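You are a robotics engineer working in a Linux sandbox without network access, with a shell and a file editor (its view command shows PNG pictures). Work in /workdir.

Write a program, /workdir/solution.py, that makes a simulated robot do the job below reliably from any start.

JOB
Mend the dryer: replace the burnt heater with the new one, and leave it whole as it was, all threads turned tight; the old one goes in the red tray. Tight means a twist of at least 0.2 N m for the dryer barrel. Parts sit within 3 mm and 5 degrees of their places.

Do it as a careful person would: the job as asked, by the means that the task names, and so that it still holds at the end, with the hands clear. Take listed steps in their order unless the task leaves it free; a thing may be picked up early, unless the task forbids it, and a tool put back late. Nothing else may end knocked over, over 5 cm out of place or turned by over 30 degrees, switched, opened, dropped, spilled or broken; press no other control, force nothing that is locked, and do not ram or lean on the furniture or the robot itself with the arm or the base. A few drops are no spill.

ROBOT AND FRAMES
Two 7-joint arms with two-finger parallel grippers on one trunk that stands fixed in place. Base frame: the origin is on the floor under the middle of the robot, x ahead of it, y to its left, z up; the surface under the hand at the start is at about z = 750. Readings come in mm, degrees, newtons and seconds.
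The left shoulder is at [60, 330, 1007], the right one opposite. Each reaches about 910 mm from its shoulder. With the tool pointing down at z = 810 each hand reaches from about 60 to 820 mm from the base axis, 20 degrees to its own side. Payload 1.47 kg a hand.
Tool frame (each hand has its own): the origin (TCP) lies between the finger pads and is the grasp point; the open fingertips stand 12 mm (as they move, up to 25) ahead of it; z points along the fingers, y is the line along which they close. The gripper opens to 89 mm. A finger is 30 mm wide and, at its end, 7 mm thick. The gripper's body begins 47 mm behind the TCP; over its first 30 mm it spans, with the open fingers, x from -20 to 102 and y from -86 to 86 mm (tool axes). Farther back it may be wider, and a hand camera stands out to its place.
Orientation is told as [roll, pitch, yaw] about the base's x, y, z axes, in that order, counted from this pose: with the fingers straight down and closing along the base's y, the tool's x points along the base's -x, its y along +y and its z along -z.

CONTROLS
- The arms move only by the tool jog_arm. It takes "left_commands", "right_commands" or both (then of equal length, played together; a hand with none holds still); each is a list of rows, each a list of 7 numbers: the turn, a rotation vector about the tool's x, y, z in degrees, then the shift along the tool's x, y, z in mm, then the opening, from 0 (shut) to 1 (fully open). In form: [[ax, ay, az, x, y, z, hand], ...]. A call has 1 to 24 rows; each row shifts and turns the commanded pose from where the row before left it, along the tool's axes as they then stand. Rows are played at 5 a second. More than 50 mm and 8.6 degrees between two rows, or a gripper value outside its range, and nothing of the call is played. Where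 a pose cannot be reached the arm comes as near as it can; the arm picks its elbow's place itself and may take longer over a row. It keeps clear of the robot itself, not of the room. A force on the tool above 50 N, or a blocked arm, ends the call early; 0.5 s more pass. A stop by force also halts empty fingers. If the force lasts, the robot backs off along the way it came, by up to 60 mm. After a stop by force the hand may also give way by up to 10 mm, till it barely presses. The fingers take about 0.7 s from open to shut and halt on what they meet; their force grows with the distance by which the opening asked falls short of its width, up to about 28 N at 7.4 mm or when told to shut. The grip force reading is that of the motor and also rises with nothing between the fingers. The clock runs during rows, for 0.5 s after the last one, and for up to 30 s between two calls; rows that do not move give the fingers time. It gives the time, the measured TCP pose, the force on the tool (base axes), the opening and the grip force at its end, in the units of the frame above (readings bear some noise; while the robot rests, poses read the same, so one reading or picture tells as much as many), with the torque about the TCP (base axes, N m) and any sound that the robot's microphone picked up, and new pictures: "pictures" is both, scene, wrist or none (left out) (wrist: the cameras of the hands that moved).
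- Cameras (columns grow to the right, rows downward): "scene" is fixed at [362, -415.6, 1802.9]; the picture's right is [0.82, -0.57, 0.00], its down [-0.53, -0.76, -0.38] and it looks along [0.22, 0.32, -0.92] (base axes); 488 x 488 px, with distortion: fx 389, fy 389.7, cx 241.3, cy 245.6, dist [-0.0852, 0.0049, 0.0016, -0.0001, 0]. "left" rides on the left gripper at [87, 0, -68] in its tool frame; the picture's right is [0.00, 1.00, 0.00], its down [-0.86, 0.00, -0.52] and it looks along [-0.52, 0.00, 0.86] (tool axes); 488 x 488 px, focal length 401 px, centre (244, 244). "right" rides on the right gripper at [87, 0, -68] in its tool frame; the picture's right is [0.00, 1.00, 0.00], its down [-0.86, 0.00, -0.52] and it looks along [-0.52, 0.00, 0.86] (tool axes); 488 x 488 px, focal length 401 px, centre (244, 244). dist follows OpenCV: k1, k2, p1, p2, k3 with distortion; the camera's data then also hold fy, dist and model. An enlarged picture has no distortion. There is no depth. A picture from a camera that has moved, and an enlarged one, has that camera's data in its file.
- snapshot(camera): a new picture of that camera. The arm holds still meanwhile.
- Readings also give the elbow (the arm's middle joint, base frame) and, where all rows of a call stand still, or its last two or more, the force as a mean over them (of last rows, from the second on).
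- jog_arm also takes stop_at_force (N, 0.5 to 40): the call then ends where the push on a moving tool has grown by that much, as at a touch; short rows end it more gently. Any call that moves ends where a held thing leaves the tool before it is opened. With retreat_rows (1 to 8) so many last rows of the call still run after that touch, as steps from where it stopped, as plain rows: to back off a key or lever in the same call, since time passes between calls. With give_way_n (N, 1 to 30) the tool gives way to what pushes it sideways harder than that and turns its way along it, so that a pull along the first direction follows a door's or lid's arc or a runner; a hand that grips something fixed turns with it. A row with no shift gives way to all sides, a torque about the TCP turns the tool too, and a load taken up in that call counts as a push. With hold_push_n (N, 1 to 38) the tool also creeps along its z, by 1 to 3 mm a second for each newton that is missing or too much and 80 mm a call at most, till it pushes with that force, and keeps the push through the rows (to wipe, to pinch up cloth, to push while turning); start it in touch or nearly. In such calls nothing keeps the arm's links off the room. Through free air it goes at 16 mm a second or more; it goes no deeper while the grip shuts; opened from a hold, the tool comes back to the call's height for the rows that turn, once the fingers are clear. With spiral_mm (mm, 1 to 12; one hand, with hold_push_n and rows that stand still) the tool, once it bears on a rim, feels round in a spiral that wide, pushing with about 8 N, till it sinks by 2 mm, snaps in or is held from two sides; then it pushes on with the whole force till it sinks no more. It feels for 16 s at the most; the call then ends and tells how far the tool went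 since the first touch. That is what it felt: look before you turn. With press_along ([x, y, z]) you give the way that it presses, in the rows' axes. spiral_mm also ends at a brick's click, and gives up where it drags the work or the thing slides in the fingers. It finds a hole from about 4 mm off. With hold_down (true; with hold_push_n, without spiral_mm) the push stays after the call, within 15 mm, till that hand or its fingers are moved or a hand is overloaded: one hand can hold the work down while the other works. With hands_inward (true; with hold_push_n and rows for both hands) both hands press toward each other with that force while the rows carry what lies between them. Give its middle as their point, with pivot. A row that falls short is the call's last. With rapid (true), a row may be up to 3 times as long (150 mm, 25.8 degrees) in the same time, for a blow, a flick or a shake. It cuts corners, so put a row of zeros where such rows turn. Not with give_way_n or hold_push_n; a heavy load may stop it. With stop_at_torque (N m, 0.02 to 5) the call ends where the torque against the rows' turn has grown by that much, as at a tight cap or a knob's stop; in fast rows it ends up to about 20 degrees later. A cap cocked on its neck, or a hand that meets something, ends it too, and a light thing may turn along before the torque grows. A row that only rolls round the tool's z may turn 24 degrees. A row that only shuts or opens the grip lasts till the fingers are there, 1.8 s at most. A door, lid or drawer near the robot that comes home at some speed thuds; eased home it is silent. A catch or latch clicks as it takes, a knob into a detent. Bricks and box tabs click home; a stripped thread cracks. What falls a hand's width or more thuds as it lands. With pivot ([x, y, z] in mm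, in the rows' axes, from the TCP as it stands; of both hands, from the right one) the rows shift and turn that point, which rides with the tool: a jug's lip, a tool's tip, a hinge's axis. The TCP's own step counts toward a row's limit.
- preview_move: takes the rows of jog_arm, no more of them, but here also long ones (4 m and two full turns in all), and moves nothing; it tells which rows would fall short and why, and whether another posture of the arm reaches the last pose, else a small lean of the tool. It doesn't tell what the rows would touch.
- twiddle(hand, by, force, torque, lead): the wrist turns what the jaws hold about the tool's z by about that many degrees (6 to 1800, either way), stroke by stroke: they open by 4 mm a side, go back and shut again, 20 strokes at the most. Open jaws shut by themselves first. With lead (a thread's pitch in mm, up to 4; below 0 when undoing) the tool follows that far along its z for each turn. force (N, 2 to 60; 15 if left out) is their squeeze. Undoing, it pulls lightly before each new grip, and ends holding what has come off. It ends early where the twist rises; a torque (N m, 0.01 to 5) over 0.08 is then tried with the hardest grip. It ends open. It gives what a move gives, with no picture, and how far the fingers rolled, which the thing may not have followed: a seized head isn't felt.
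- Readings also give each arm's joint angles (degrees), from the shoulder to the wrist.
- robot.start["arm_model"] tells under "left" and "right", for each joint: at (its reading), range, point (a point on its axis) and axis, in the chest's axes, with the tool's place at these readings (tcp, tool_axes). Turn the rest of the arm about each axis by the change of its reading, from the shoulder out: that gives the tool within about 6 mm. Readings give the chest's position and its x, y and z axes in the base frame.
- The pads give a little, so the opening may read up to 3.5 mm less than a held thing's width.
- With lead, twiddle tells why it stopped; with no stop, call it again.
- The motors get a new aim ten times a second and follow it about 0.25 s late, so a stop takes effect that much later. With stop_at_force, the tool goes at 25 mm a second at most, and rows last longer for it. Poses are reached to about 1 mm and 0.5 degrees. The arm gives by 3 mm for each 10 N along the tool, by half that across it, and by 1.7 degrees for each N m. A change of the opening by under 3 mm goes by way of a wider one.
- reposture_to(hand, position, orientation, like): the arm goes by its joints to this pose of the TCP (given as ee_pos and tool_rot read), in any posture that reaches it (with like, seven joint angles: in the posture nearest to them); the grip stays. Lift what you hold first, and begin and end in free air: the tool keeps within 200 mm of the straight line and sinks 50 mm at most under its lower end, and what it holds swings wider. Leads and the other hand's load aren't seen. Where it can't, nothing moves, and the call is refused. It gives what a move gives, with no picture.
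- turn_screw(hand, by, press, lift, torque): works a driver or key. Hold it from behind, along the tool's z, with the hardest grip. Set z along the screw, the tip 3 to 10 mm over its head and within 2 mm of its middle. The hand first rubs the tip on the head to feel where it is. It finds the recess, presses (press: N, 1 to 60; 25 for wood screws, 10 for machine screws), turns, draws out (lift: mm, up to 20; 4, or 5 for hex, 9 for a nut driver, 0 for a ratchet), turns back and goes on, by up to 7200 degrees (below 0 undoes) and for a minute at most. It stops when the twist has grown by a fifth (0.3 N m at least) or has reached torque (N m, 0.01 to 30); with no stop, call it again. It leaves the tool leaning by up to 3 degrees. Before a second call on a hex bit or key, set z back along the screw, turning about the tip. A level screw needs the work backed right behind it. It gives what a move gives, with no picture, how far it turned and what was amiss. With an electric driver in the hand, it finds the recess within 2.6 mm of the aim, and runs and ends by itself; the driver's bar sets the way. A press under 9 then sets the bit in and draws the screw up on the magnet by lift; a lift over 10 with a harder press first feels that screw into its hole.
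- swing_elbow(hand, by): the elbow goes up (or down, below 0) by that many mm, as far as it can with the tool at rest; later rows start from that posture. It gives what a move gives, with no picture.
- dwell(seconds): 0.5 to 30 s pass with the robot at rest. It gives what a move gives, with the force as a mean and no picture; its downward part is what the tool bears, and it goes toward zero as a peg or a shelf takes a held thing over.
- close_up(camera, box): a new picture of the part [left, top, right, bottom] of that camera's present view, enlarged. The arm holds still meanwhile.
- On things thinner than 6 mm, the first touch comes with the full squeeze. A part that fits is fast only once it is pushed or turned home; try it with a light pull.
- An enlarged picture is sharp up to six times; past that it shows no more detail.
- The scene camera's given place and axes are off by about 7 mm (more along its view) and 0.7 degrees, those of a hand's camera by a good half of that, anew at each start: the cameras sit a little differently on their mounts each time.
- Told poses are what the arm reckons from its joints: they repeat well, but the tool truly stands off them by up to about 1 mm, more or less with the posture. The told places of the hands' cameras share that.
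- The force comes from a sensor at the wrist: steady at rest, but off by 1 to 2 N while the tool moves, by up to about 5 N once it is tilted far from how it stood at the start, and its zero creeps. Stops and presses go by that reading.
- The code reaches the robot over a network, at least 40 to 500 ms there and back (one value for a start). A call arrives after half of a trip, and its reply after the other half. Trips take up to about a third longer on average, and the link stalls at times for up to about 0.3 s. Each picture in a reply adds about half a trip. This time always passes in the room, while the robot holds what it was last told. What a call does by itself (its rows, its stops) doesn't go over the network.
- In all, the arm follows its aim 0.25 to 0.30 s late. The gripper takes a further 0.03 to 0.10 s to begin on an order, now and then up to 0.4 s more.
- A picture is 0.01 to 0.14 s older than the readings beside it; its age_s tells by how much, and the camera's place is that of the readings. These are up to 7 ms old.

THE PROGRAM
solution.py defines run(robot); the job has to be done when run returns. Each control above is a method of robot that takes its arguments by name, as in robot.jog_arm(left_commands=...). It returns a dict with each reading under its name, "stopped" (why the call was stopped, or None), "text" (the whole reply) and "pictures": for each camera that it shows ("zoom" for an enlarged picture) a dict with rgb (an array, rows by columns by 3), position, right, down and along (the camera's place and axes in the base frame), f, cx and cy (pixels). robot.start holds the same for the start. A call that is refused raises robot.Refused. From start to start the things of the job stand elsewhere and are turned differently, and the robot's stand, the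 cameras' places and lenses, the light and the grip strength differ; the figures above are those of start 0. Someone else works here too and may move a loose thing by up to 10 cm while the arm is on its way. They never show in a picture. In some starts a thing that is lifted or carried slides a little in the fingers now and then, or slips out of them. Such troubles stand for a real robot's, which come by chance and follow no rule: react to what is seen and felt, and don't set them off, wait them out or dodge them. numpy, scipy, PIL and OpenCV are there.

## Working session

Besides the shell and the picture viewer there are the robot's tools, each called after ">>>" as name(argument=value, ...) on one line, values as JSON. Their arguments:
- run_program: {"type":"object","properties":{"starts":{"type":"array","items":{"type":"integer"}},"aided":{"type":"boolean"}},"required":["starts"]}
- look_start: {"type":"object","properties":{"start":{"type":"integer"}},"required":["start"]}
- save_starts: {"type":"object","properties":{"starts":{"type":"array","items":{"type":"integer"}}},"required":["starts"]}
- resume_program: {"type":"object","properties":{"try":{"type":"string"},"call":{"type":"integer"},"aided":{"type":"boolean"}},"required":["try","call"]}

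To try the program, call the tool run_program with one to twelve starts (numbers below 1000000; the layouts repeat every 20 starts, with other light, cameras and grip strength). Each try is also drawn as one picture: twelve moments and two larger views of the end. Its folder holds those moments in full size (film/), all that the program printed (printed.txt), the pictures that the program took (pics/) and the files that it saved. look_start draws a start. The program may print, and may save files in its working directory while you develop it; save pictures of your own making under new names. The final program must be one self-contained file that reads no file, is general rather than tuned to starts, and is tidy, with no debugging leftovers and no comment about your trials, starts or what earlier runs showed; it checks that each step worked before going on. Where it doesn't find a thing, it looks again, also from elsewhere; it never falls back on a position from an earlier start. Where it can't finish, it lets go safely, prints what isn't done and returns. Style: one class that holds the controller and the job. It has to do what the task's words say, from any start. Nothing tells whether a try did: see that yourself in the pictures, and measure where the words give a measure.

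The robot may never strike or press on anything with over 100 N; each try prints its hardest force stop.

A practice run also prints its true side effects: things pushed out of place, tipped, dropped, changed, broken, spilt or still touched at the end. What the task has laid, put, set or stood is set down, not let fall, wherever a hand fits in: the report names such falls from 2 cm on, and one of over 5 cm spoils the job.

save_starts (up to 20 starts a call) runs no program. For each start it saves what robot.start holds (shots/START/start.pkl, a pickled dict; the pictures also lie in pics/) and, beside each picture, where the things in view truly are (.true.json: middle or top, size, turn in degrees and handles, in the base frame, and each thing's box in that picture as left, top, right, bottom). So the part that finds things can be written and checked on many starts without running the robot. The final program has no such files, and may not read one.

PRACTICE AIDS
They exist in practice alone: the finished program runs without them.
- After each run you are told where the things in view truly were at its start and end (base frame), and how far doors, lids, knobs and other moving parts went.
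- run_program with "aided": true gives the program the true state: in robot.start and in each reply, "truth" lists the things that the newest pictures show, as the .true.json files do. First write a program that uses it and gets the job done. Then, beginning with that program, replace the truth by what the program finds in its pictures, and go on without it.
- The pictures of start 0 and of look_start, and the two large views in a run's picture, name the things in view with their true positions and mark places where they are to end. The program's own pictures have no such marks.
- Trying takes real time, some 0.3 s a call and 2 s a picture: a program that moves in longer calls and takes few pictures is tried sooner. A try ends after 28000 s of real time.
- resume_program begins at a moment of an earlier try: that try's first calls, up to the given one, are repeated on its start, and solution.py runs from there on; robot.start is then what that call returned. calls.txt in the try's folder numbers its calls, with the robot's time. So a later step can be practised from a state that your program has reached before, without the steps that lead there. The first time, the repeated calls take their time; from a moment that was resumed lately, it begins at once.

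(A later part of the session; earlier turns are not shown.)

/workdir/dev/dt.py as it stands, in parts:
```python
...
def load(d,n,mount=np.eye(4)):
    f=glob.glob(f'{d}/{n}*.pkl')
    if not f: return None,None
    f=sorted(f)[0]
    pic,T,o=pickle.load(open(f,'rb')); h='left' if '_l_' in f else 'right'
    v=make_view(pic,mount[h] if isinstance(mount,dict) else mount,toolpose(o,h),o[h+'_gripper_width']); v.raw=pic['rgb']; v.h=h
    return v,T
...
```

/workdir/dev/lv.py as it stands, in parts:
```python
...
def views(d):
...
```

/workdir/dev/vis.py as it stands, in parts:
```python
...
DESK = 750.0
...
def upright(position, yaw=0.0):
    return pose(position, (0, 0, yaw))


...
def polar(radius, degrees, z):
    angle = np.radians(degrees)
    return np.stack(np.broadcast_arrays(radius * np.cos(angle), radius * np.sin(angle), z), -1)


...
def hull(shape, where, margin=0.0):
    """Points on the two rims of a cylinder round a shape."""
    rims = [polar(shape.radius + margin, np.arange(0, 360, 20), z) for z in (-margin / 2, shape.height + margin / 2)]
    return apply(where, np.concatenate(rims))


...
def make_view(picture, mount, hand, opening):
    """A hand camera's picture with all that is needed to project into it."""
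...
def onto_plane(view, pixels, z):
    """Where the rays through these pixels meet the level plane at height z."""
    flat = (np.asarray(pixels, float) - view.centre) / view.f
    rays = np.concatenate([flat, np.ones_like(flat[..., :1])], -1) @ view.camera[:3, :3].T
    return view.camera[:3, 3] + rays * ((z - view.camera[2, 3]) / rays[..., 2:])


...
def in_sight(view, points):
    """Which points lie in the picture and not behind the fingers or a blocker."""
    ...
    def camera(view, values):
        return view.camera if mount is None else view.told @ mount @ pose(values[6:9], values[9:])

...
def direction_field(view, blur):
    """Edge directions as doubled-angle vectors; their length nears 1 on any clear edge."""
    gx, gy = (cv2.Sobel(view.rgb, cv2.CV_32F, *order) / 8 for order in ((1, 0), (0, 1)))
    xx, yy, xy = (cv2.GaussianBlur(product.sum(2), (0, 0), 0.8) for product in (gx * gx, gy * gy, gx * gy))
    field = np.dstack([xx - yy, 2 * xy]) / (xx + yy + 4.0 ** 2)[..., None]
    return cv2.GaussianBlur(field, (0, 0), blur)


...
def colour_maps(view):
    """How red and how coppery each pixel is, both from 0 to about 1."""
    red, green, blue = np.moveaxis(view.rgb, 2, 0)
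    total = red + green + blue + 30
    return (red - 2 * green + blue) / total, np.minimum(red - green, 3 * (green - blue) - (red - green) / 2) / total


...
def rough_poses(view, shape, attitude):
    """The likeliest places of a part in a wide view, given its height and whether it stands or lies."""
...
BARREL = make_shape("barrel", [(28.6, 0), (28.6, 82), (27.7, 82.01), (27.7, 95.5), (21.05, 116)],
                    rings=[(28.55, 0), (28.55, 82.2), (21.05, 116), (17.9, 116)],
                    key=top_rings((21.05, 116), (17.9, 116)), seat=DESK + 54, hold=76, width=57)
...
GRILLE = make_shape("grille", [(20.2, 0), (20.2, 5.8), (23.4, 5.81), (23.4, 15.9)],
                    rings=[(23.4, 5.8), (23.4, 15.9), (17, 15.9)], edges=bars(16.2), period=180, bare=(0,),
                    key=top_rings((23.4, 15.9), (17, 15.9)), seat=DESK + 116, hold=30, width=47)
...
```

```bash
cd /workdir/dev; for d in ../runs/020_start* ../runs/017_start*; do echo "== $d $(awk '/> tighten/{f=1} f' $d/log.txt | grep 'find_near' | tail -1 | sed 's/.*err/err/')"; grep -B6 -A2 '> tighten' $d/log.txt | grep '^ *\.\|find_held' | cut -c1-125 | sed 's/STOP.*/STOP/' | tail -4; done 2>/dev/null | head -120
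```

```text
== ../runs/020_start12012 err [-0.1 -0.2 -0. ] ttilt 0 tyaw -165.0 0.1s
  .251 t456 r n17 430.9 114.9 889.8 | -0.2 -0.3 -30.3 F -0.8 -0.6 -4.4 M 0.13 -0.12 0.01 w 56.3 J7 -101 STOP
   ~ find_held v61 barrel <430.3 115.4 811.8 0.0 0.1 -90.5> sup 0.85 err [ 0.4 -0.7 -0.2] ttilt 0 tyaw -86.0 0.8s
  .255 t461 r n3 431.3 115.2 890.7 | -0.2 -0.4 -30.3 F -1.3 -0.7 -0.5 M 0.08 -0.16 0.01 w 56.3 J7 -101  
  .256 t464 r n9 431.5 115.0 889.8 | 0.3 -0.2 113.6 F -3.4 -1.1 -3.8 M 0.13 0.15 0.04 w 56.3 J7 102  
== ../runs/020_start61 err [1.4 0.3 0.1] ttilt 0 tyaw -90.0 0.1s
  .265 t463 r n17 481.2 -85.3 886.6 | 0.1 0.0 -30.7 F -1.7 0.1 -0.2 M -0.04 -0.04 0.0 w 56.8 J7 -117 STOP
   ~ find_held v66 barrel <482.1 -85.4 810.0 0.1 0.3 -90.4> sup 0.84 err [1.3 0.5 0. ] ttilt 0 tyaw -90.0 0.8s
  .269 t468 r n3 481.7 -85.5 886.6 | 0.0 0.0 -30.7 F -2.2 0.3 1.7 M -0.03 0.0 0.0 w 56.8 J7 -117  
  .270 t471 r n9 481.6 -85.8 885.1 | -0.2 -0.1 113.4 F -0.4 0.3 -0.8 M -0.01 -0.04 0.03 w 56.8 J7 97  
== ../runs/020_start62 
== ../runs/020_start63 err [ 0.3  0.6 -0.1] ttilt 0 tyaw -91.0 0.1s
  .263 t444 r n7 580.2 -35.5 886.1 | -0.1 -0.8 -29.7 F -1.2 -0.1 -0.3 M -0.01 -0.11 0.0 w 56.8 J7 -122 STOP
   ~ find_held v62 barrel <580.6 -35.6 810.3 0.2 0.4 -90.0> sup 0.81 err [0.9 0.3 0.3] ttilt 0 tyaw -90.0 0.8s
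  .267 t448 r n3 580.2 -35.6 886.0 | -0.1 -0.8 -29.7 F -1.3 -0.2 1.8 M -0.05 -0.08 0.0 w 56.8 J7 -122  
  .268 t451 r n9 580.3 -35.5 884.7 | -0.3 0.3 114.2 F 0.0 -0.4 -0.7 M 0.11 -0.05 0.0 w 56.8 J7 80  
== ../runs/020_start64 err [-0.2  0.9  0. ] ttilt 0 tyaw -91.0 0.1s
  .249 t412 r n17 428.7 -33.8 886.8 | -0.1 -0.2 -29.2 F -0.5 -0.8 -0.4 M 0.06 0.0 -0.01 w 56.9 J7 -112 STOP
   ~ find_held v61 barrel <429.6 -34.1 809.8 -0.1 0.2 -89.5> sup 0.81 err [-0.3  1.  -0.2] ttilt 0 tyaw -90.0 0.8s
  .253 t416 r n3 429.1 -33.8 886.6 | -0.2 -0.2 -29.2 F -1.9 -1.1 2.5 M -0.03 0.02 -0.02 w 56.9 J7 -112  
  .254 t418 r n9 429.4 -33.8 885.7 | -0.1 0.2 114.7 F 0.8 -1.3 0.3 M 0.02 0.0 -0.03 w 56.9 J7 103  
== ../runs/020_start65 err [-0.2  0.  -0. ] ttilt 0 tyaw -91.0 0.1s
  .286 t514 r n6 631.1 14.8 887.0 | -0.1 0.5 -30.4 F -0.9 -0.2 0.4 M 0.02 -0.02 -0.01 w 56.8 J7 -126 STOP
   ~ find_held v68 barrel <630.7 14.7 809.9 0.1 0.3 -90.3> sup 0.83 err [-0.  -0.4 -0.1] ttilt 0 tyaw -91.0 0.8s
  .290 t519 r n3 631.3 14.8 887.0 | -0.1 0.5 -30.4 F -1.8 -0.6 2.2 M 0.04 0.02 -0.02 w 56.8 J7 -126  
  .291 t522 r n9 631.8 14.4 886.1 | 0.4 -0.3 113.8 F -1.8 -0.6 0.1 M 0.0 0.11 0.03 w 56.8 J7 78  
== ../runs/020_start66 err [0.4 0.9 0. ] ttilt 0 tyaw -91.0 0.1s
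  .272 t525 r n11 480.0 65.8 887.1 | -0.2 0.5 -29.8 F -0.5 -1.4 0.0 M 0.04 0.0 -0.02 w 56.7 J7 -111 STOP
   ~ find_held v64 barrel <480.2 66.1 809.8 0.0 0.2 -89.7> sup 0.81 err [ 0.3  0.1 -0.2] ttilt 0 tyaw -90.0 0.9s
  .276 t531 r n3 480.2 66.2 887.1 | -0.4 0.5 -29.9 F -1.2 -2.6 2.0 M -0.07 0.07 -0.02 w 56.7 J7 -111  
  .277 t534 r n9 480.2 66.6 885.7 | 0.4 0.0 114.3 F -0.7 -1.2 -0.4 M 0.11 -0.07 0.0 w 56.7 J7 91  
== ../runs/020_start67 err [-0.1 -0.2  0. ] ttilt 0 tyaw -91.0 0.1s
  .297 t475 r n7 529.9 -35.1 886.8 | -0.1 -0.1 -30.1 F -0.8 0.4 0.5 M 0.03 0.04 0.01 w 56.8 J7 -121 STOP
   ~ find_held v72 barrel <530.4 -36.0 809.8 0.0 0.3 -90.5> sup 0.86 err [ 0.6 -1.  -0.2] ttilt 0 tyaw -90.0 0.8s
  .301 t480 r n3 530.4 -35.4 886.8 | -0.2 0.2 -30.1 F -2.7 0.4 2.4 M 0.08 0.19 0.0 w 56.8 J7 -122  
  .302 t482 r n9 530.4 -35.5 885.7 | 0.1 0.0 114.0 F -0.5 -0.4 0.4 M 0.05 0.04 0.01 w 56.8 J7 82  
== ../runs/020_start68 err [-0.2  0.2 -0.3] ttilt 0 tyaw -91.0 0.1s
  .255 t434 r n17 480.1 -85.2 886.2 | 0.2 -0.1 -30.4 F -1.2 -0.1 0.6 M -0.04 0.06 -0.05 w 56.9 J7 -115 STOP
   ~ find_held v61 barrel <480.1 -84.6 809.6 -0.1 0.3 -90.2> sup 0.87 err [ 0.3  0.4 -0.4] ttilt 0 tyaw -90.0 0.8s
  .259 t439 r n3 480.6 -85.1 886.3 | 0.1 0.0 -30.4 F -3.2 -0.6 2.2 M -0.13 0.24 -0.06 w 56.9 J7 -115  
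  .260 t441 r n9 480.9 -85.1 884.8 | -0.2 0.0 113.8 F -1.4 1.6 -0.4 M -0.1 0.27 0.0 w 56.9 J7 98  
== ../runs/020_start901801 
== ../runs/020_start906509 err [ 0.2 -0.1 -0.5] ttilt 0 tyaw -89.0 0.1s
  .295 t553 r n17 580.2 15.1 885.8 | -0.1 -0.1 -30.7 F 0.1 -0.7 0.9 M 0.02 0.12 0.01 w 56.4 J7 -124 STOP
   ~ find_held v74 barrel <580.4 15.7 810.3 -0.1 0.1 -0.1> sup 0.77 err [ 0.4 -0.2  0.3] ttilt 0 tyaw -88.0 0.9s
  .299 t559 r n3 579.8 15.7 885.8 | -0.1 -0.2 -30.7 F 0.5 -1.3 3.0 M -0.04 0.1 0.0 w 56.4 J7 -123  
  .300 t561 r n9 579.6 16.0 884.8 | -0.1 0.5 113.3 F -0.3 -2.9 2.0 M -0.11 0.12 0.03 w 56.4 J7 78  
== ../runs/020_start907510 err [ 1.  -1.2 -0.1] ttilt 0 tyaw -90.0 0.1s
  .435 t898 r n6 481.8 -35.4 886.7 | -0.1 0.0 -30.1 F -0.5 0.7 0.7 M -0.1 0.1 0.01 w 56.8 J7 -118 STOP
   ~ find_held v130 barrel <481.7 -35.2 809.7 0.1 0.3 -89.9> sup 0.85 err [ 0.9 -0.3 -0.3] ttilt 0 tyaw -89.0 0.8s
  .439 t903 r n3 482.4 -35.9 886.7 | -0.1 0.3 -30.2 F -2.1 1.6 2.6 M -0.02 0.22 -0.04 w 56.8 J7 -119  
  .440 t905 r n9 481.8 -35.7 885.3 | 0.2 -0.4 113.7 F -2.4 3.3 0.3 M 0.02 0.33 0.03 w 56.8 J7 90  
== ../runs/017_start1 err [-0.9 -0.7 -0. ] ttilt 0 tyaw -93.0 0.1s
  .269 t557 r n6 479.3 -85.7 886.4 | 0.1 -0.2 -20.5 F -1.2 -0.1 -0.1 M -0.09 0.06 -0.02 w 56.4 J7 -141 STOP
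   ~ find_held v68 barrel <479.8 -85.7 809.6 0.1 0.1 -90.3> sup 0.74 err [-0.1 -0.8 -0.4] ttilt 0 tyaw -91.0 0.7s
  .273 t563 r n3 479.2 -85.6 886.3 | 0.1 -0.2 -20.5 F -1.0 0.1 2.0 M -0.11 0.06 -0.03 w 56.4 J7 -140  
  .274 t566 r n9 480.1 -85.3 885.2 | 0.2 -0.1 123.4 F -1.0 -1.0 -0.9 M -0.02 0.14 0.02 w 56.4 J7 50  
== ../runs/017_start27 err [-0.3 -0.4 -0.3] ttilt 0 tyaw -93.0 0.1s
  .246 t496 r n17 530.3 -36.1 887.0 | -0.1 -0.3 -20.8 F 0.3 -0.5 -0.3 M 0.02 0.07 0.01 w 56.8 J7 -101 STOP
   ~ find_held v60 barrel <530.2 -36.0 809.4 0.0 0.3 -90.6> sup 0.86 err [ 0.5 -0.  -0.6] ttilt 0 tyaw -91.0 0.7s
  .250 t502 r n3 530.3 -36.1 887.0 | -0.2 -0.3 -20.8 F -0.1 -0.7 2.1 M 0.01 0.06 0.02 w 56.8 J7 -101  
  .251 t504 r n9 530.4 -36.7 886.1 | 0.0 0.1 122.9 F 0.8 -0.2 -0.7 M 0.0 0.02 -0.01 w 56.8 J7 110  
== ../runs/017_start40 err [ 0.3 -0.6  0.2] ttilt 0 tyaw -107.0 0.1s
  .261 t454 r n5 481.3 14.5 887.4 | 0.0 -0.3 -20.3 F -0.3 -0.3 0.4 M 0.06 -0.04 -0.02 w 56.8 J7 -96 STOP
   ~ find_held v61 barrel <481.2 14.5 810.1 0.2 0.4 -90.7> sup 0.84 err [ 0.5 -0.6  0.1] ttilt 0 tyaw -91.0 0.6s
  .265 t458 r n3 481.3 14.7 887.4 | 0.0 -0.4 -20.8 F -0.6 -0.7 2.8 M 0.07 -0.07 -0.02 w 56.8 J7 -96  
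  .266 t460 r n9 481.2 14.0 885.9 | 0.0 -0.1 123.2 F -0.2 0.3 0.4 M 0.06 0.02 0.03 w 56.8 J7 119  
== ../runs/017_start42 
== ../runs/017_start43 
== ../runs/017_start44 err [-0.4 -1.2 -0.1] ttilt 0 tyaw -91.0 0.1s
  .247 t455 r n17 430.0 -35.1 886.0 | 0.2 0.1 -20.2 F -0.7 -0.4 0.3 M -0.03 -0.04 -0.01 w 56.8 J7 -122 STOP
   ~ find_held v59 barrel <430.6 -35.2 809.3 0.1 0.1 -90.2> sup 0.80 err [-0.2 -1.3 -0.7] ttilt 0 tyaw -90.0 0.8s
  .251 t460 r n3 430.2 -35.0 886.0 | 0.2 0.2 -20.2 F -1.9 -1.2 2.8 M -0.08 0.0 -0.02 w 56.8 J7 -122  
  .252 t462 r n9 430.5 -35.6 885.0 | 0.1 -0.2 123.6 F -0.3 -2.1 1.5 M -0.26 0.18 0.01 w 56.8 J7 93  
== ../runs/017_start45 err [-0.1 -0.2  0. ] ttilt 0 tyaw -92.0 0.1s
  .244 t523 r n17 629.9 14.5 886.2 | -0.3 -0.3 -20.2 F -1.0 -0.5 0.2 M 0.05 -0.06 -0.02 w 56.8 J7 -126 STOP
   ~ find_held v59 barrel <629.7 14.3 809.3 0.1 -0.0 -90.2> sup 0.77 err [ 0.7 -0.7 -0.7] ttilt 0 tyaw -91.0 0.7s
  .248 t529 r n3 629.9 14.6 886.2 | -0.3 -0.3 -20.2 F -0.7 -0.7 2.1 M 0.06 -0.03 -0.01 w 56.8 J7 -126  
  .249 t532 r n9 630.0 14.6 885.4 | -0.1 0.4 123.6 F -1.3 0.6 -0.4 M 0.17 -0.07 0.02 w 56.8 J7 77  
== ../runs/017_start46 err [-0.2 -0.2  0.2] ttilt 0 tyaw -91.0 0.1s
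  .249 t494 r n17 480.0 65.2 886.2 | 0.0 -0.1 -20.1 F -0.8 -0.5 0.2 M -0.12 -0.03 -0.01 w 56.8 J7 -122 STOP
   ~ find_held v61 barrel <480.5 65.6 809.5 0.2 0.3 -90.0> sup 0.83 err [ 0.7  0.5 -0.5] ttilt 0 tyaw -90.0 0.8s
  .253 t499 r n3 479.9 65.6 886.1 | -0.2 -0.1 -20.1 F -1.2 -1.9 2.4 M -0.24 0.0 -0.02 w 56.8 J7 -122  
  .254 t503 r n9 480.7 65.3 885.1 | 0.0 0.1 124.2 F 0.0 -2.1 0.1 M -0.11 0.02 0.07 w 56.8 J7 79  
== ../runs/017_start48 err [0.  0.7 0.5] ttilt 0 tyaw -92.0 0.1s
  .252 t451 r n17 480.1 -84.7 886.5 | 0.3 -0.6 -19.9 F -0.1 0.0 0.4 M -0.11 0.07 0.01 w 56.2 J7 -141 STOP
   ~ find_held v61 barrel <480.2 -84.0 809.6 0.3 -0.0 -90.4> sup 0.76 err [ 0.2  0.7 -0.4] ttilt 0 tyaw -91.0 0.7s
  .256 t455 r n3 480.3 -84.6 886.5 | 0.2 -0.4 -19.9 F -0.2 -1.2 2.7 M -0.36 0.15 0.01 w 56.2 J7 -141  
  .257 t457 r n9 479.8 -84.2 885.8 | -0.5 -0.2 124.4 F -0.6 -0.3 -1.0 M -0.06 0.19 -0.02 w 56.2 J7 50  
== ../runs/017_start50 err [-0.8 -1.4  0.3] ttilt 0 tyaw -95.0 0.1s
  .260 t447 r n6 478.5 -34.9 886.8 | 0.1 0.0 -20.3 F -0.4 -0.5 -0.1 M -0.08 0.01 0.01 w 56.0 J7 -140 STOP
   ~ find_held v60 barrel <479.2 -35.3 809.8 0.1 0.1 -90.0> sup 0.75 err [ 0.2 -1.3 -0.2] ttilt 0 tyaw -95.0 0.8s
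  .264 t451 r n3 478.5 -34.9 886.8 | 0.1 0.0 -20.3 F -0.5 -0.2 2.2 M -0.12 0.07 0.01 w 56.0 J7 -140  
  .265 t454 r n9 478.8 -34.9 886.1 | -0.1 0.1 123.6 F 0.8 -0.7 1.4 M 0.01 0.08 -0.01 w 56.0 J7 54  
== ../runs/017_start56 err [-0.6  1.3  0.5] ttilt 0 tyaw -90.0 0.1s
  .261 t493 r n5 630.4 -34.3 887.0 | 0.3 -0.5 -19.8 F -0.2 0.3 0.6 M -0.05 0.03 0.01 w 56.8 J7 -129 STOP
   ~ find_held v61 barrel <630.2 -34.3 810.1 0.2 0.1 -89.8> sup 0.72 err [0.3 1.6 0.1] ttilt 0 tyaw -90.0 0.8s
  .265 t498 r n3 630.3 -34.1 887.0 | 0.2 -0.6 -19.8 F -0.4 0.6 2.5 M -0.15 0.01 0.01 w 56.8 J7 -128  
  .266 t501 r n9 629.9 -34.4 885.5 | -0.2 0.1 124.2 F -1.4 0.9 0.4 M -0.22 0.17 0.04 w 56.8 J7 73  
== ../runs/017_start57 err [ 0.4 -1.1 -0. ] ttilt 0 tyaw -91.0 0.1s
  .281 t504 r n17 581.0 -36.4 885.9 | -0.3 -0.5 -20.0 F -0.7 0.2 0.6 M 0.01 0.05 0.01 w 56.8 J7 -121 STOP
   ~ find_held v65 barrel <580.8 -36.1 809.4 0.2 0.4 -90.1> sup 0.85 err [ 1.2 -0.3 -0.6] ttilt 0 tyaw -90.0 0.7s
  .285 t509 r n3 581.2 -36.3 885.9 | -0.4 -0.5 -20.0 F -1.5 -0.3 1.9 M -0.02 0.07 -0.03 w 56.8 J7 -121  
  .286 t511 r n9 581.5 -36.1 884.9 | 0.3 0.6 124.2 F -0.9 1.8 -0.9 M 0.01 0.0 0.04 w 56.8 J7 82  
```

```bash
cd /workdir/dev; for r in 018_start905507 018_start908313 018_start902702; do echo == $r; awk '/FAULT at/{f=1} f' ../runs/$r/log.txt | grep "~ rough\|~ find_near" | cut -c1-140 | awk '/rough/ || ($0 ~ /sup 0\.[5-9]/)' | head -32; done
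```

```text
== 018_start905507
  ~ rough v51 heat shield standing [ 473. -268.] [ 573. -331.] [ 445. -277.] [ 765. -439.] [ 336. -321.] 1.8s
  ~ rough v51 heat shield lying [ 583. -320.] [ 609. -320.] [ 363. -464.] [ 305. -492.] [ 451. -283.] 54.0s
  ~ find_near v56 heat shield <563.6 -290.7 774.9 91.0 3.5 -87.8> sup 0.71  13.0s
  ~ find_near v56 tube <562.0 -300.7 777.6 91.0 3.5 -87.8> sup 0.75  0.8s
  ~ find_near v57 heat shield <609.0 -288.7 774.7 90.8 4.9 -26.9> sup 0.63  13.6s
  ~ find_near v57 tube <589.7 -354.4 773.6 -88.6 -3.7 92.4> sup 0.53  0.8s
  ~ find_near v58 tube <375.9 -440.8 773.2 42.6 -79.3 -151.7> sup 0.53 err [-97.3  -7.8  -3.8] ttilt 0 tyaw -90.0 0.9s
  ~ find_near v59 heat shield <276.5 -508.4 773.9 -42.4 79.3 58.1> sup 0.65  12.8s
  ~ find_near v60 heat shield <472.4 -308.4 773.4 -71.6 -54.8 142.4> sup 0.64  12.5s
  ~ find_near v60 tube <462.8 -303.0 774.0 -71.8 -54.3 127.1> sup 0.56  0.9s
  ~ rough v65 heat shield standing [ 490. -267.] [ 571. -330.] [ 478. -269.] [ 133. -476.] [ 479. -330.] 1.9s
  ~ rough v65 heat shield lying [ 577. -322.] [ 278. -735.] [ 417. -229.] [ 269. -707.] [ 468. -276.] 61.7s
  ~ find_near v71 heat shield <566.5 -290.0 773.6 90.2 4.1 -27.4> sup 0.70  10.9s
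  ~ find_near v71 tube <566.0 -300.1 774.9 90.6 3.5 -87.8> sup 0.78  0.7s
  ~ find_near v72 heat shield <238.7 -719.8 770.7 -25.7 86.3 91.6> sup 0.74  5.6s
  ~ find_near v72 tube <261.4 -761.5 773.0 -25.6 86.3 16.5> sup 0.70  0.4s
  ~ find_near v73 heat shield <415.9 -193.8 772.1 80.3 40.6 -63.2> sup 0.74  5.7s
  ~ find_near v73 tube <409.0 -208.5 772.6 80.4 40.5 -63.3> sup 0.62  0.4s
  ~ find_near v74 heat shield <236.4 -711.8 771.9 -25.9 86.3 76.7> sup 0.72  8.6s
  ~ find_near v74 tube <251.5 -727.6 772.8 -25.6 86.3 16.5> sup 0.74  0.6s
  ~ find_near v75 heat shield <485.1 -304.3 773.0 -81.0 -40.5 101.2> sup 0.54  11.3s
  ~ find_near v75 tube <464.9 -303.1 776.7 -80.4 -40.6 116.8> sup 0.66  0.8s
   ~ find_near v80 heat shield <299.5 -718.8 771.2 43.9 -79.0 179.1> sup 0.65  7.0s
   ~ find_near v80 tube <288.7 -720.1 776.2 44.3 -78.4 -150.5> sup 0.55  0.5s
   ~ find_near v85 heat shield <293.4 -711.7 771.8 44.5 -78.5 -60.4> sup 0.65  6.4s
   ~ find_near v85 tube <282.8 -713.3 771.3 44.7 -78.2 -75.2> sup 0.54  0.4s
  ~ rough v90 heat shield standing [ 465. -300.] [ 453. -300.] [ 581. -240.] [ 781. -312.] [ 808. -595.] 1.8s
  ~ rough v90 heat shield lying [ 489. -153.] [ 549. -153.] [ 605. -183.] [ 320. -260.] [ 394. -362.] 57.2s
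  ~ find_near v96 heat shield <489.0 -119.1 773.7 92.5 1.5 -119.1> sup 0.68  12.9s
  ~ find_near v96 tube <489.2 -129.2 774.2 92.7 0.6 -89.6> sup 0.70  0.8s
  ~ find_near v97 heat shield <555.7 -118.2 766.4 93.4 1.2 -43.7> sup 0.55  12.6s
  ~ find_near v97 tube <525.8 -129.1 775.7 92.7 0.6 -89.6> sup 0.69  0.8s
== 018_start908313
  ~ rough v55 heat shield standing [433. -38.] [741. -64.] [ 414. -280.] [394. -78.] [734.  -2.] 1.9s
  ~ find_near v57 heat shield <452.3 -45.6 752.8 -8.7 -18.5 -13.3> sup 0.52  1.6s
  ~ find_near v57 tube <471.8 -60.9 748.1 -15.3 -15.2 0.0> sup 0.62  0.9s
   ~ find_near v62 heat shield <462.1 -62.2 752.7 -17.2 -15.9 50.2> sup 0.55  1.6s
   ~ find_near v62 tube <455.0 -62.4 749.5 -16.8 -12.4 0.6> sup 0.58  0.8s
   ~ find_near v63 heat shield <438.7 -52.0 750.7 -17.4 -8.6 -75.1> sup 0.58  1.6s
   ~ find_near v63 tube <441.5 -52.2 750.2 -17.2 -11.4 0.8> sup 0.62  0.9s
   ~ find_near v65 heat shield <430.1 -36.0 749.9 0.0 0.0 -46.7> sup 0.50  1.6s
  ~ rough v55 heat shield lying [450.  -8.] [431.  57.] [ 740. -191.] [408.  -8.] [422.  57.] 62.2s
  ~ find_near v66 heat shield <454.1 -40.4 773.2 -92.4 -0.2 15.0> sup 0.74  13.4s
  ~ find_near v66 tube <452.5 -29.5 774.7 -90.3 -0.4 90.2> sup 0.63  0.9s
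  ~ find_near v67 heat shield <435.3 89.4 774.2 87.7 -0.6 -45.4> sup 0.61  12.4s
  ~ find_near v68 heat shield <732.1 -206.7 774.1 -84.1 31.9 9.2> sup 0.59  13.9s
  ~ find_near v69 heat shield <390.5 -39.0 777.1 -91.6 0.1 104.7> sup 0.67  13.3s
  ~ find_near v69 tube <391.2 -29.7 773.9 -90.1 -0.3 90.1> sup 0.58  0.8s
  ~ find_near v70 heat shield <435.5 89.4 775.5 87.7 -0.8 -60.4> sup 0.55  11.4s
  ~ rough v71 heat shield standing [433. -37.] [425. -37.] [741. -63.] [723. -55.] [ 458. -246.] 2.1s
  ~ find_near v73 heat shield <460.8 -42.8 751.2 -6.2 -24.5 -15.7> sup 0.58  1.7s
  ~ find_near v73 tube <457.3 -45.9 751.3 -0.6 -1.0 0.0> sup 0.59  1.0s
  ~ find_near v74 heat shield <452.1 -44.9 753.0 -8.8 -18.4 -13.4> sup 0.52  1.6s
  ~ find_near v74 tube <462.5 -48.8 755.4 -2.9 -14.4 0.0> sup 0.56  1.0s
   ~ find_near v78 tube <454.0 -57.3 761.5 -16.8 -13.5 -0.4> sup 0.50  0.8s
   ~ find_near v79 heat shield <442.2 -56.3 762.2 -20.9 -12.2 -74.3> sup 0.58  1.5s
   ~ find_near v79 tube <433.8 -69.2 763.1 -18.4 -0.3 -0.4> sup 0.60  0.8s
   ~ find_near v80 heat shield <415.8 -31.9 764.6 2.1 22.8 17.7> sup 0.57  1.5s
   ~ find_near v82 heat shield <465.4 -52.3 762.1 -9.6 -21.8 62.6> sup 0.58  1.4s
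   ~ find_near v82 tube <465.5 -57.7 758.8 -14.5 -17.5 0.5> sup 0.59  0.8s
   ~ find_near v83 heat shield <427.8 -67.7 761.5 -16.8 3.5 0.1> sup 0.55  1.4s
   ~ find_near v83 tube <435.7 -78.4 761.3 -22.9 -1.9 0.7> sup 0.56  0.8s
   ~ find_near v84 heat shield <430.6 -35.1 752.7 -1.3 1.7 20.3> sup 0.50  1.6s
  ~ rough v71 heat shield lying [453.  -7.] [664.  98.] [430.  56.] [ 738. -190.] [406.  -7.] 60.2s
  ~ find_near v86 heat shield <451.8 -39.1 774.9 -90.3 0.9 30.0> sup 0.62  12.2s
== 018_start902702
  ~ rough v19 heat shield standing [ 443. -273.] [ 229. -339.] [ 542. -338.] [ 520. -477.] [ 553. -338.] 2.4s
  ~ rough v19 heat shield lying [ 556. -333.] [ 430. -343.] [ 440. -340.] [ 468. -280.] [ 544. -333.] 75.1s
  ~ find_near v27 tube <458.9 -316.5 772.9 83.1 13.1 -81.0> sup 0.52 err [-9.9 -3.6  2.7] ttilt 90 tyaw -169.0 0.7s
  ~ find_near v28 heat shield <456.9 -248.9 774.5 87.4 16.6 -49.2> sup 0.62 err [-10.9  64.1   1.9] ttilt 90 tyaw -169.0 10.9s
  ~ rough v31 heat shield standing [ 450. -272.] [ 206. -338.] [ 545. -337.] [ 417. -338.] [ 429. -334.] 1.7s
  ~ rough v31 heat shield lying [ 553. -332.] [ 446. -339.] [ 472. -332.] [ 242. -481.] [ 423. -279.] 60.6s
  ~ find_near v38 tube <433.1 -364.4 773.9 -88.5 -17.0 100.9> sup 0.59 err [-45.1   2.6   0.8] ttilt 90 tyaw -169.0 0.8s
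  ~ find_near v39 heat shield <467.6 -367.8 774.4 -88.3 -17.1 26.0> sup 0.56 err [-10.6  -0.8   1.4] ttilt 90 tyaw -169.0 14.0s
  ~ find_near v39 tube <465.9 -312.6 775.6 87.9 18.0 -79.1> sup 0.81 err [-1.6  0.4  2.8] ttilt 90 tyaw -169.0 0.9s
  ~ find_near v41 tube <419.4 -255.4 777.2 88.2 17.1 -79.0> sup 0.62 err [-48.4  57.6   4.2] ttilt 90 tyaw -169.0 0.8s
   ~ find_near v42 tube <467.4 -312.9 774.4 88.6 19.2 -78.7> sup 0.61 err [0.2 0.2 1.1] ttilt 90 tyaw -169.0 0.5s
   ~ find_near v43 heat shield <468.2 -312.7 774.4 87.8 18.2 -2.2> sup 0.74 err [0.8 0.4 1.6] ttilt 90 tyaw -169.0 6.7s
   ~ find_near v43 tube <479.4 -366.6 774.2 -88.4 -18.4 100.8> sup 0.89 err [0.8 0.3 1. ] ttilt 90 tyaw -169.0 0.5s
   ~ find_near v46 heat shield <467.4 -313.0 774.6 87.9 18.2 -6.6> sup 0.65 err [-0.   0.1  1.7] ttilt 90 tyaw -169.0 6.6s
   ~ find_near v46 tube <467.7 -313.1 773.9 87.9 18.2 -79.1> sup 0.79 err [ 0.3 -0.   1. ] ttilt 90 tyaw -169.0 0.5s
```

```bash
cd /workdir/dev; python lv.py 018_start905507:51,65 018_start908313:55,71 018_start902702:19,31 020_start901801:9 020_start907510:45 raw; grep -n "rough" ../runs/020_start901801/log.txt ../runs/020_start907510/log.txt | cut -c1-150
```

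```text
../runs/020_start901801/log.txt:7:  ~ rough v1 barrel standing [480. -85.] [441. -29.] [441. -20.] [ 633. -322.] [ 812. -257.] 1.9s
../runs/020_start901801/log.txt:102:  ~ rough v12 barrel standing [ 663. -577.] [ 240. -247.] [ 261. -298.] [ 439. -213.] [ 505. -210.] 1.9s
../runs/020_start901801/log.txt:108:  ~ rough v12 barrel lying [ 568. -204.] [ 444. -180.] [ 568. -202.] [ 444. -180.] [ 535. -326.] 58.2s
../runs/020_start901801/log.txt:115:  ~ rough v23 barrel standing [ 665. -577.] [ 207. -250.] [ 209. -233.] [ 237. -299.] [ 232. -400.] 1.7s
../runs/020_start901801/log.txt:121:  ~ rough v23 barrel lying [ 570. -202.] [ 443. -181.] [ 443. -181.] [ 529. -327.] [ 527. -327.] 55.6s
../runs/020_start901801/log.txt:142:  ~ rough v34 barrel standing [486. -82.] [493. -82.] [ 291. -122.] [690.  -9.] [687. -60.] 1.7s
../runs/020_start901801/log.txt:146:  ~ rough v34 barrel lying [ 567. -206.] [ 567. -204.] [ 563. -208.] [ 765. -115.] [ 694. -101.] 55.6s
../runs/020_start907510/log.txt:7:  ~ rough v1 barrel standing [477. -36.] [438.  14.] [452.  -6.] [648.  38.] [ 786. -131.] 1.9s
../runs/020_start907510/log.txt:212:   ~ rough v32 new heater standing [487. 140.] [517. 117.] [1069.  337.] [319. 369.] [1033.  393.] 0.0s
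../runs/020_start907510/log.txt:291:   ~ rough v46 new heater standing [855. 138.] [947. 189.] [1022.  131.] [ 514. -225.] [923.  79.] 0.0s
../runs/020_start907510/log.txt:297:   ~ rough v46 new heater lying [878. 146.] [878. 153.] [948. 212.] [934. 212.] [1045.  132.] [1000.  111.] 1.5s
../runs/020_start907510/log.txt:309:   ~ rough v59 new heater standing [568. 273.] [839. 134.] [ 521. -232.] [288. 204.] [ 278. -232.] 0.0s
../runs/020_start907510/log.txt:315:   ~ rough v59 new heater lying [580. 261.] [567. 249.] [858. 139.] [815. 110.] [ 530. -256.] [ 534. -246.] 2.2s
../runs/020_start907510/log.txt:448:   ~ rough v89 new heater standing [406. 221.] [293. 367.] [289. 313.] [289. 274.] [889. 277.] 0.0s
../runs/020_start907510/log.txt:454:   ~ rough v89 new heater lying [408. 221.] [408. 220.] [269. 349.] [315. 391.] [271. 293.] [266. 328.] 4.3s
```

View /workdir/v.png

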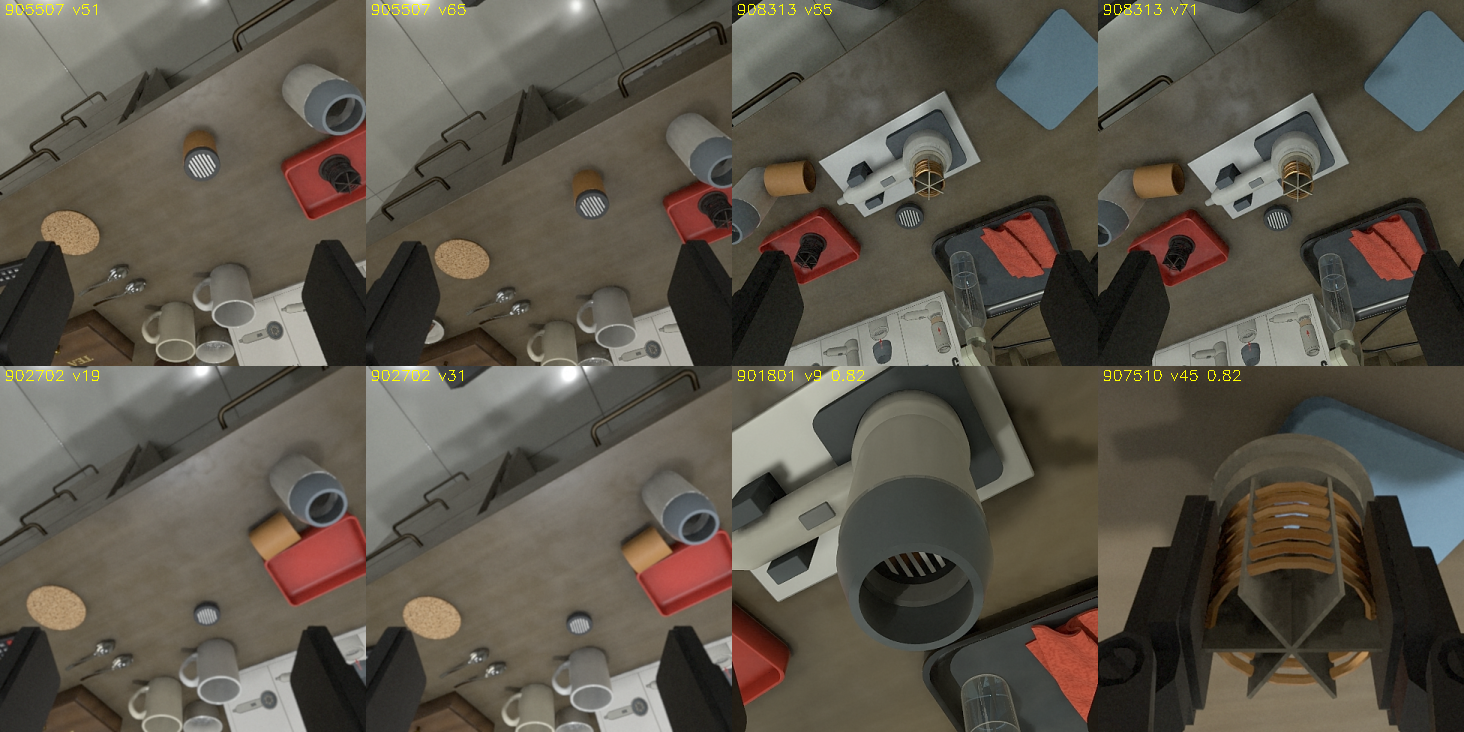

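```bash
cd /workdir/dev; cat dt.py | head -40; cat > t13.py <<'E'
"""collect wide views with truth"""
import glob,pickle,os
from lv import *
W=[]
for d in sorted(glob.glob('/workdir/runs/0[12]*_start*')):
    if not os.path.exists(d+'/views.pkl') or int(d.split('/')[-1][:3])<16: continue
    f=open(d+'/views.pkl','rb')
    while True:
        try: r=pickle.load(f)
        except EOFError: break
        if r[1]['f']<420 and r[3][2,3]>1050: W.append((d.split('/')[-1],)+r)
pickle.dump(W,open('wide.pkl','wb')); print(len(W))
print(W[5][-1])
E
python t13.py
```

```text
import pickle,glob,sys,cv2,numpy as np
sys.path.insert(0,'/workdir/dev')
from vis import *
from scipy.spatial.transform import Rotation as Rot
R0=np.diag([-1.,1.,-1.])
def toolpose(o,h):
    T=np.eye(4); T[:3,:3]=Rot.from_euler('xyz',o[h+'_tool_rot'],degrees=True).as_matrix(); T[:3,3]=o[h+'_ee_pos']; return T
RUNS=sorted(glob.glob('/workdir/runs/01[12]_start*'),key=lambda s:int(s.split('start')[1]))
def load(d,n,mount=np.eye(4)):
    f=glob.glob(f'{d}/{n}*.pkl')
    if not f: return None,None
    f=sorted(f)[0]
    pic,T,o=pickle.load(open(f,'rb')); h='left' if '_l_' in f else 'right'
    v=make_view(pic,mount[h] if isinstance(mount,dict) else mount,toolpose(o,h),o[h+'_gripper_width']); v.raw=pic['rgb']; v.h=h
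    return v,T
def draw(v,items,S=1,gamma=.75,text='',sp=1.5):
    im=np.ascontiguousarray((255*(np.clip(v.rgb/200,0,1))**gamma).astype(np.uint8)[...,::-1]) if not hasattr(v,'raw') else np.ascontiguousarray((255*(v.raw/255.)**gamma).astype(np.uint8)[...,::-1])
    im=cv2.resize(im,None,fx=S,fy=S,interpolation=cv2.INTER_CUBIC if S>=1 else cv2.INTER_AREA)
    for shape,where in items:
        p,t,r,_=outline(v,shape,where,sp)
        if not len(p): continue
        uv=project(v,apply(where,p))[0]
        for (a,b),k in zip((uv+.5)*S-.5,r): cv2.circle(im,(int(round(a*16)),int(round(b*16))),10,(255,0,255) if k else (0,255,0),-1,cv2.LINE_AA,4)
    cv2.putText(im,text,(4,14),0,.5,(0,255,255),1)
    return im
def sheet(I,cols,f='/workdir/v.png'):
    I=list(I)
    while len(I)%cols: I.append(np.zeros_like(I[0]))
    cv2.imwrite(f,np.vstack([np.hstack(I[i:i+cols]) for i in range(0,len(I),cols)]))
np.set_printoptions(precision=2,suppress=True,linewidth=170)
296
{'new heater': {'name': 'new heater', 'centre': [698.0, 79.0, 774.0], 'size': [47.0, 45.0, 48.0], 'yaw': 90.0, 'tilt': 0, 'foot_top_z': [750.0, 798.0]}, 'heat shield': {'name': 'heat shield', 'centre': [496.0, -437.0, 777.0], 'size': [47.0, 47.0, 55.0], 'yaw': -90.0, 'tilt': 0, 'foot_top_z': [750.0, 805.0]}, 'front grille': {'name': 'front grille', 'centre': [496.0, -436.0, 807.0], 'size': [47.0, 47.0, 16.0], 'yaw': -90.0, 'tilt': 0, 'foot_top_z': [799.0, 815.0]}, 'dryer barrel': {'name': 'dryer barrel', 'centre': [509.0, -285.0, 795.0], 'size': [57.0, 56.0, 90.0], 'yaw': -92.0, 'tilt': 0, 'foot_top_z': [750.0, 840.0]}, 'dryer nozzle': {'name': 'dryer nozzle', 'centre': [509.0, -285.0, 849.0], 'size': [56.0, 55.0, 34.0], 'yaw': -92.0, 'tilt': 0, 'foot_top_z': [832.0, 866.0]}, 'burnt heater': {'name': 'burnt heater', 'centre':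 [657.0, -294.0, 778.0], 'size': [47.0, 45.0, 48.0], 'yaw': 130.0, 'tilt': 0, 'foot_top_z': [754.0, 802.0]}, 'red tray': {'name': 'red tray', 'centre': [654.0, -295.0, 765.0], 'size': [140.0, 110.0, 30.0], 'yaw': -70.0, 'tilt': 0, 'foot_top_z': [750.0, 780.0]}, 'spray trigger': {'name': 'spray trigger', 'centre': [836.0, -80.0, 917.0], 'handles': [[842.0, -79.0, 908.0]], 'moves': 'turns', 'axis': [-0.26, 0.97, 0.0], 'pivot': [832.0, -81.0, 935.0], 'now': -0.0, 'shut_open': [0.0, 20.0]}, 'spare dryer body': {'name': 'spare dryer body', 'centre': [581.0, -94.0, 793.0], 'size': [183.0, 66.0, 70.0], 'yaw': -90.0, 'tilt': 0, 'foot_top_z': [758.0, 828.0]}, 'dryer jig': {'name': 'dryer jig', 'centre': [580.0, -80.0, 775.0], 'size': [210.0, 120.0, 50.0], 'yaw': -90.0, 'tilt': 0, 'foot_top_z': [750.0, 800.0]}, 'spray bottle': {'name': 'spray bottle', 'centre': [815.0, -86.0, 853.0], 'size': [67.0, 43.0, 199.0], 'yaw': -165.0, 'tilt': 0, 'foot_top_z': [754.0, 953.0]}}
```

```bash
cd /workdir/dev; cat > t14.py <<'E'
from dt import *
import vis,time
W=pickle.load(open('wide.pkl','rb'))
def spots(view, kind, count, s1=9, s2=None):
    scale = view.f / (view.camera[2, 3] - DESK) * 0.85
    copper = colour_maps(view)[1]; copper=np.maximum(copper - np.median(copper), 0)
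    busy = np.linalg.norm(direction_field(view, 0.5), axis=2)
    light=np.log(view.rgb.max(2)+10)
    cue={'heater':copper*busy,'shield':copper**2,'dark':-light,'darkbusy':np.maximum(np.median(light)-light,0)*busy,'busy':busy,
      'grad':np.linalg.norm(np.gradient(view.rgb.mean(2)),axis=0)}[kind]
    m = cv2.GaussianBlur(cue, (0, 0), s1 * scale)
    if s2: m=m-cv2.GaussianBlur(cue, (0, 0), s2 * scale)
    places = []
    for _ in range(40):
        pixel = cv2.minMaxLoc(m)[3]
        p=onto_plane(view, pixel, DESK + 24)
        cv2.circle(m, pixel, int(40 * scale), -1e3, -1)
        if in_sight(view,p+polar(15,np.arange(0,360,90),0)).all() and 200<p[0]<850: places.append(p)
        if len(places)==count: break
    return np.array(places).reshape(-1,3)
cases={'heat shield':[('shield',9,None),('shield',9,30),('shield',12,30)],'new heater':[('heater',9,None),('heater',9,30)],'burnt heater':[('dark',12,24),('dark',14,30),('darkbusy',12,30)],'front grille':[('dark',12,24),('darkbusy',12,30),('busy',10,30),('grad',10,30)]}
for name,kinds in cases.items():
    R={k:[] for k in kinds}; E={k:[] for k in kinds}; ids=[]
    for d,n,pic,mount,hand,op,T in W:
        if name not in T: continue
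        c=np.array(T[name]['centre'])
        if c[2]>790 or c[2]<740: continue
        v=make_view({**pic,'rgb':cv2.imdecode(pic['rgb'],1)},mount,hand,op)
        if not in_sight(v,c+polar(28,np.arange(0,360,45),0)).all(): continue
        ids.append((d,n))
        for k in kinds:
            P=spots(v,k[0],8,*k[1:]); e=np.linalg.norm(P[:,:2]-c[:2],axis=1)
            r=np.flatnonzero(e<26); R[k].append(r[0] if len(r) else 9); E[k].append(e[r[0]] if len(r) else np.nan)
    for k in kinds: print(name,k,np.bincount(R[k],minlength=10),'err %.0f max %.0f'%(np.nanmean(E[k]),np.nanmax(E[k])),[i for i,r in zip(ids,R[k]) if r>4][:5])
E
python t14.py
```

```text
heat shield ('shield', 9, None) [71  0  0  0  0  0  0  0  0  0] err 19 max 25 []
heat shield ('shield', 9, 30) [71  0  0  0  0  0  0  0  0  0] err 19 max 25 []
heat shield ('shield', 12, 30) [71  0  0  0  0  0  0  0  0  0] err 19 max 23 []
new heater ('heater', 9, None) [65  0  0  0  0  0  0  0  0  1] err 12 max 25 [('020_start907510', 59)]
new heater ('heater', 9, 30) [64  1  0  0  0  0  0  0  0  1] err 12 max 25 [('020_start907510', 59)]
burnt heater ('dark', 12, 24) [42  5  0  0  0  0  0  0  0  0] err 2 max 12 []
burnt heater ('dark', 14, 30) [37 10  0  0  0  0  0  0  0  0] err 2 max 7 []
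burnt heater ('darkbusy', 12, 30) [47  0  0  0  0  0  0  0  0  0] err 7 max 13 []
front grille ('dark', 12, 24) [0 0 0 0 0 0 0 0 0 9] err nan max nan [('018_start902702', 19), ('018_start902702', 31), ('018_start902702', 44), ('018_start902702', 45), ('018_start902702', 47)]
front grille ('darkbusy', 12, 30) [0 0 0 0 0 0 0 0 0 9] err nan max nan [('018_start902702', 19), ('018_start902702', 31), ('018_start902702', 44), ('018_start902702', 45), ('018_start902702', 47)]
front grille ('busy', 10, 30) [2 1 0 0 0 0 0 0 0 6] err 8 max 8 [('018_start902702', 19), ('018_start902702', 31), ('018_start902702', 44), ('018_start902702', 45), ('018_start902702', 47)]
front grille ('grad', 10, 30) [3 0 2 3 1 0 0 0 0 0] err 17 max 24 []/workdir/dev/t14.py:34: RuntimeWarning: Mean of empty slice
  for k in kinds: print(name,k,np.bincount(R[k],minlength=10),'err %.0f max %.0f'%(np.nanmean(E[k]),np.nanmax(E[k])),[i for i,r in zip(ids,R[k]) if r>4][:5])
/workdir/dev/t14.py:34: RuntimeWarning: All-NaN axis encountered
  for k in kinds: print(name,k,np.bincount(R[k],minlength=10),'err %.0f max %.0f'%(np.nanmean(E[k]),np.nanmax(E[k])),[i for i,r in zip(ids,R[k]) if r>4][:5])
```

```bash
cd /workdir/dev; cat > t15.py <<'E'
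from dt import *
import vis,time
from multiprocessing import Pool
W=pickle.load(open('wide.pkl','rb'))
def one(a):
    name,i=a; shape={'front grille':GRILLE,'dryer barrel':BARREL}[name]
    d,n,pic,mount,hand,op,T=W[i]
    if name not in T: return
    c=np.array(T[name]['centre'])
    if c[2]>800 or c[2]<740 or T[name]['tilt']>20: return
    v=make_view({**pic,'rgb':cv2.imdecode(pic['rgb'],1)},mount,hand,op)
    if not in_sight(v,hull(shape,upright([*c[:2],DESK]))).all(): return
    P=np.array([x[:3,3] for x in rough_poses(v,shape,upright((0,0,DESK+3)))]); e=np.linalg.norm(P[:,:2]-c[:2],axis=1)
    r=np.flatnonzero(e<20); return (r[0] if len(r) else 9),d,n,T[name]['tilt']
cv2.setNumThreads(1)
for name in('front grille','dryer barrel'):
    with Pool(4) as p: R=[r for r in p.map(one,[(name,i) for i in range(len(W))]) if r]
    print(name,np.bincount([r[0] for r in R],minlength=10),[r for r in R if r[0]>4][:8])
E
nproc; OMP_NUM_THREADS=1 python t15.py
```

```text
2
front grille [0 5 1 0 0 0 0 0 0 3] [(9, '018_start908313', 55, 0), (9, '018_start908313', 71, 0), (9, '018_start908313', 93, 0)]
dryer barrel [115   0   0   0   0   0   0   0   0   1] [(9, '017_start57', 50, 0)]
```

```bash
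cd /workdir/dev; cat > t14.py <<'E'
from dt import *
import vis,time
W=pickle.load(open('wide.pkl','rb'))
def spots(view, kind, count, z, s1=9, s2=None):
    scale = view.f / (view.camera[2, 3] - DESK) * 0.85
    copper = colour_maps(view)[1]; copper=np.maximum(copper - np.median(copper), 0)
    busy = np.linalg.norm(direction_field(view, 0.5), axis=2)
    light=np.log(view.rgb.max(2)+10); dark=np.maximum(np.median(light)-light,0)
    fine=np.abs(cv2.Laplacian(light,cv2.CV_32F))
    cue={'heater':copper*busy,'shield':copper**2,'copper':copper,'dark':-light,'darkbusy':dark*busy,'busy':busy,'fine':fine,'darkfine':dark*fine}[kind]
    m = cv2.GaussianBlur(cue, (0, 0), s1 * scale)
    if s2: m=m-cv2.GaussianBlur(cue, (0, 0), s2 * scale)
    places = []
    for _ in range(40):
        pixel = cv2.minMaxLoc(m)[3]
        p=onto_plane(view, pixel, DESK + z)
        cv2.circle(m, pixel, int(45 * scale), -1e3, -1)
        if in_sight(view,p+polar(15,np.arange(0,360,90),0)).all() and 200<p[0]<850: places.append(p)
        if len(places)==count: break
    return np.array(places).reshape(-1,3)
cases={'heat shield':[('shield',36,10,30),('shield',42,10,30),('copper',42,10,30)],'new heater':[('heater',30,10,30),('heater',36,10,30)],'burnt heater':[('darkbusy',30,10,30),('darkbusy',24,10,30)],'front grille':[('darkbusy',12,10,30),('fine',16,10,30),('darkfine',16,10,30)]}
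for name,kinds in cases.items():
    R={k:[] for k in kinds}; E={k:[] for k in kinds}; ids=[]
    for d,n,pic,mount,hand,op,T in W:
        if name not in T: continue
        c=np.array(T[name]['centre'])
        if c[2]>790 or c[2]<740: continue
        v=make_view({**pic,'rgb':cv2.imdecode(pic['rgb'],1)},mount,hand,op)
        if not in_sight(v,c+polar(28,np.arange(0,360,45),0)).all(): continue
        ids.append((d,n))
        for k in kinds:
            P=spots(v,k[0],8,*k[1:]); e=np.linalg.norm(P[:,:2]-c[:2],axis=1)
            r=np.flatnonzero(e<30); R[k].append(r[0] if len(r) else 9); E[k].append(e[r[0]] if len(r) else np.nan)
    for k in kinds: print(name,k,np.bincount(R[k],minlength=10),'err %.0f max %.0f'%(np.nanmean(E[k]),np.nanmax(E[k])),[i for i,r in zip(ids,R[k]) if r>4][:5])
E
python t14.py 2>/dev/null; python lv.py 020_start907510:59,46,89 020_start901801:34 raw
```

```text
heat shield ('shield', 36, 10, 30) [69  2  0  0  0  0  0  0  0  0] err 24 max 30 []
heat shield ('shield', 42, 10, 30) [67  3  0  0  0  0  0  0  0  1] err 27 max 30 [('018_start905507', 126)]
heat shield ('copper', 42, 10, 30) [65  3  0  0  0  0  0  0  0  3] err 27 max 29 [('018_start905507', 65), ('018_start905507', 90), ('018_start905507', 126)]
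new heater ('heater', 30, 10, 30) [65  1  0  0  0  0  0  0  0  0] err 14 max 24 []
new heater ('heater', 36, 10, 30) [65  1  0  0  0  0  0  0  0  0] err 16 max 30 []
burnt heater ('darkbusy', 30, 10, 30) [47  0  0  0  0  0  0  0  0  0] err 5 max 11 []
burnt heater ('darkbusy', 24, 10, 30) [47  0  0  0  0  0  0  0  0  0] err 8 max 14 []
front grille ('darkbusy', 12, 10, 30) [1 1 4 0 0 1 2 0 0 0] err 23 max 24 [('018_start908313', 55), ('018_start908313', 71), ('018_start908313', 93)]
front grille ('fine', 16, 10, 30) [3 0 0 0 0 1 1 0 0 4] err 5 max 10 [('018_start902702', 19), ('018_start902702', 31), ('018_start902702', 44), ('018_start902702', 45), ('018_start902702', 47)]
front grille ('darkfine', 16, 10, 30) [0 0 0 0 0 0 0 2 0 7] err 26 max 27 [('018_start902702', 19), ('018_start902702', 31), ('018_start902702', 44), ('018_start902702', 45), ('018_start902702', 47)]
```

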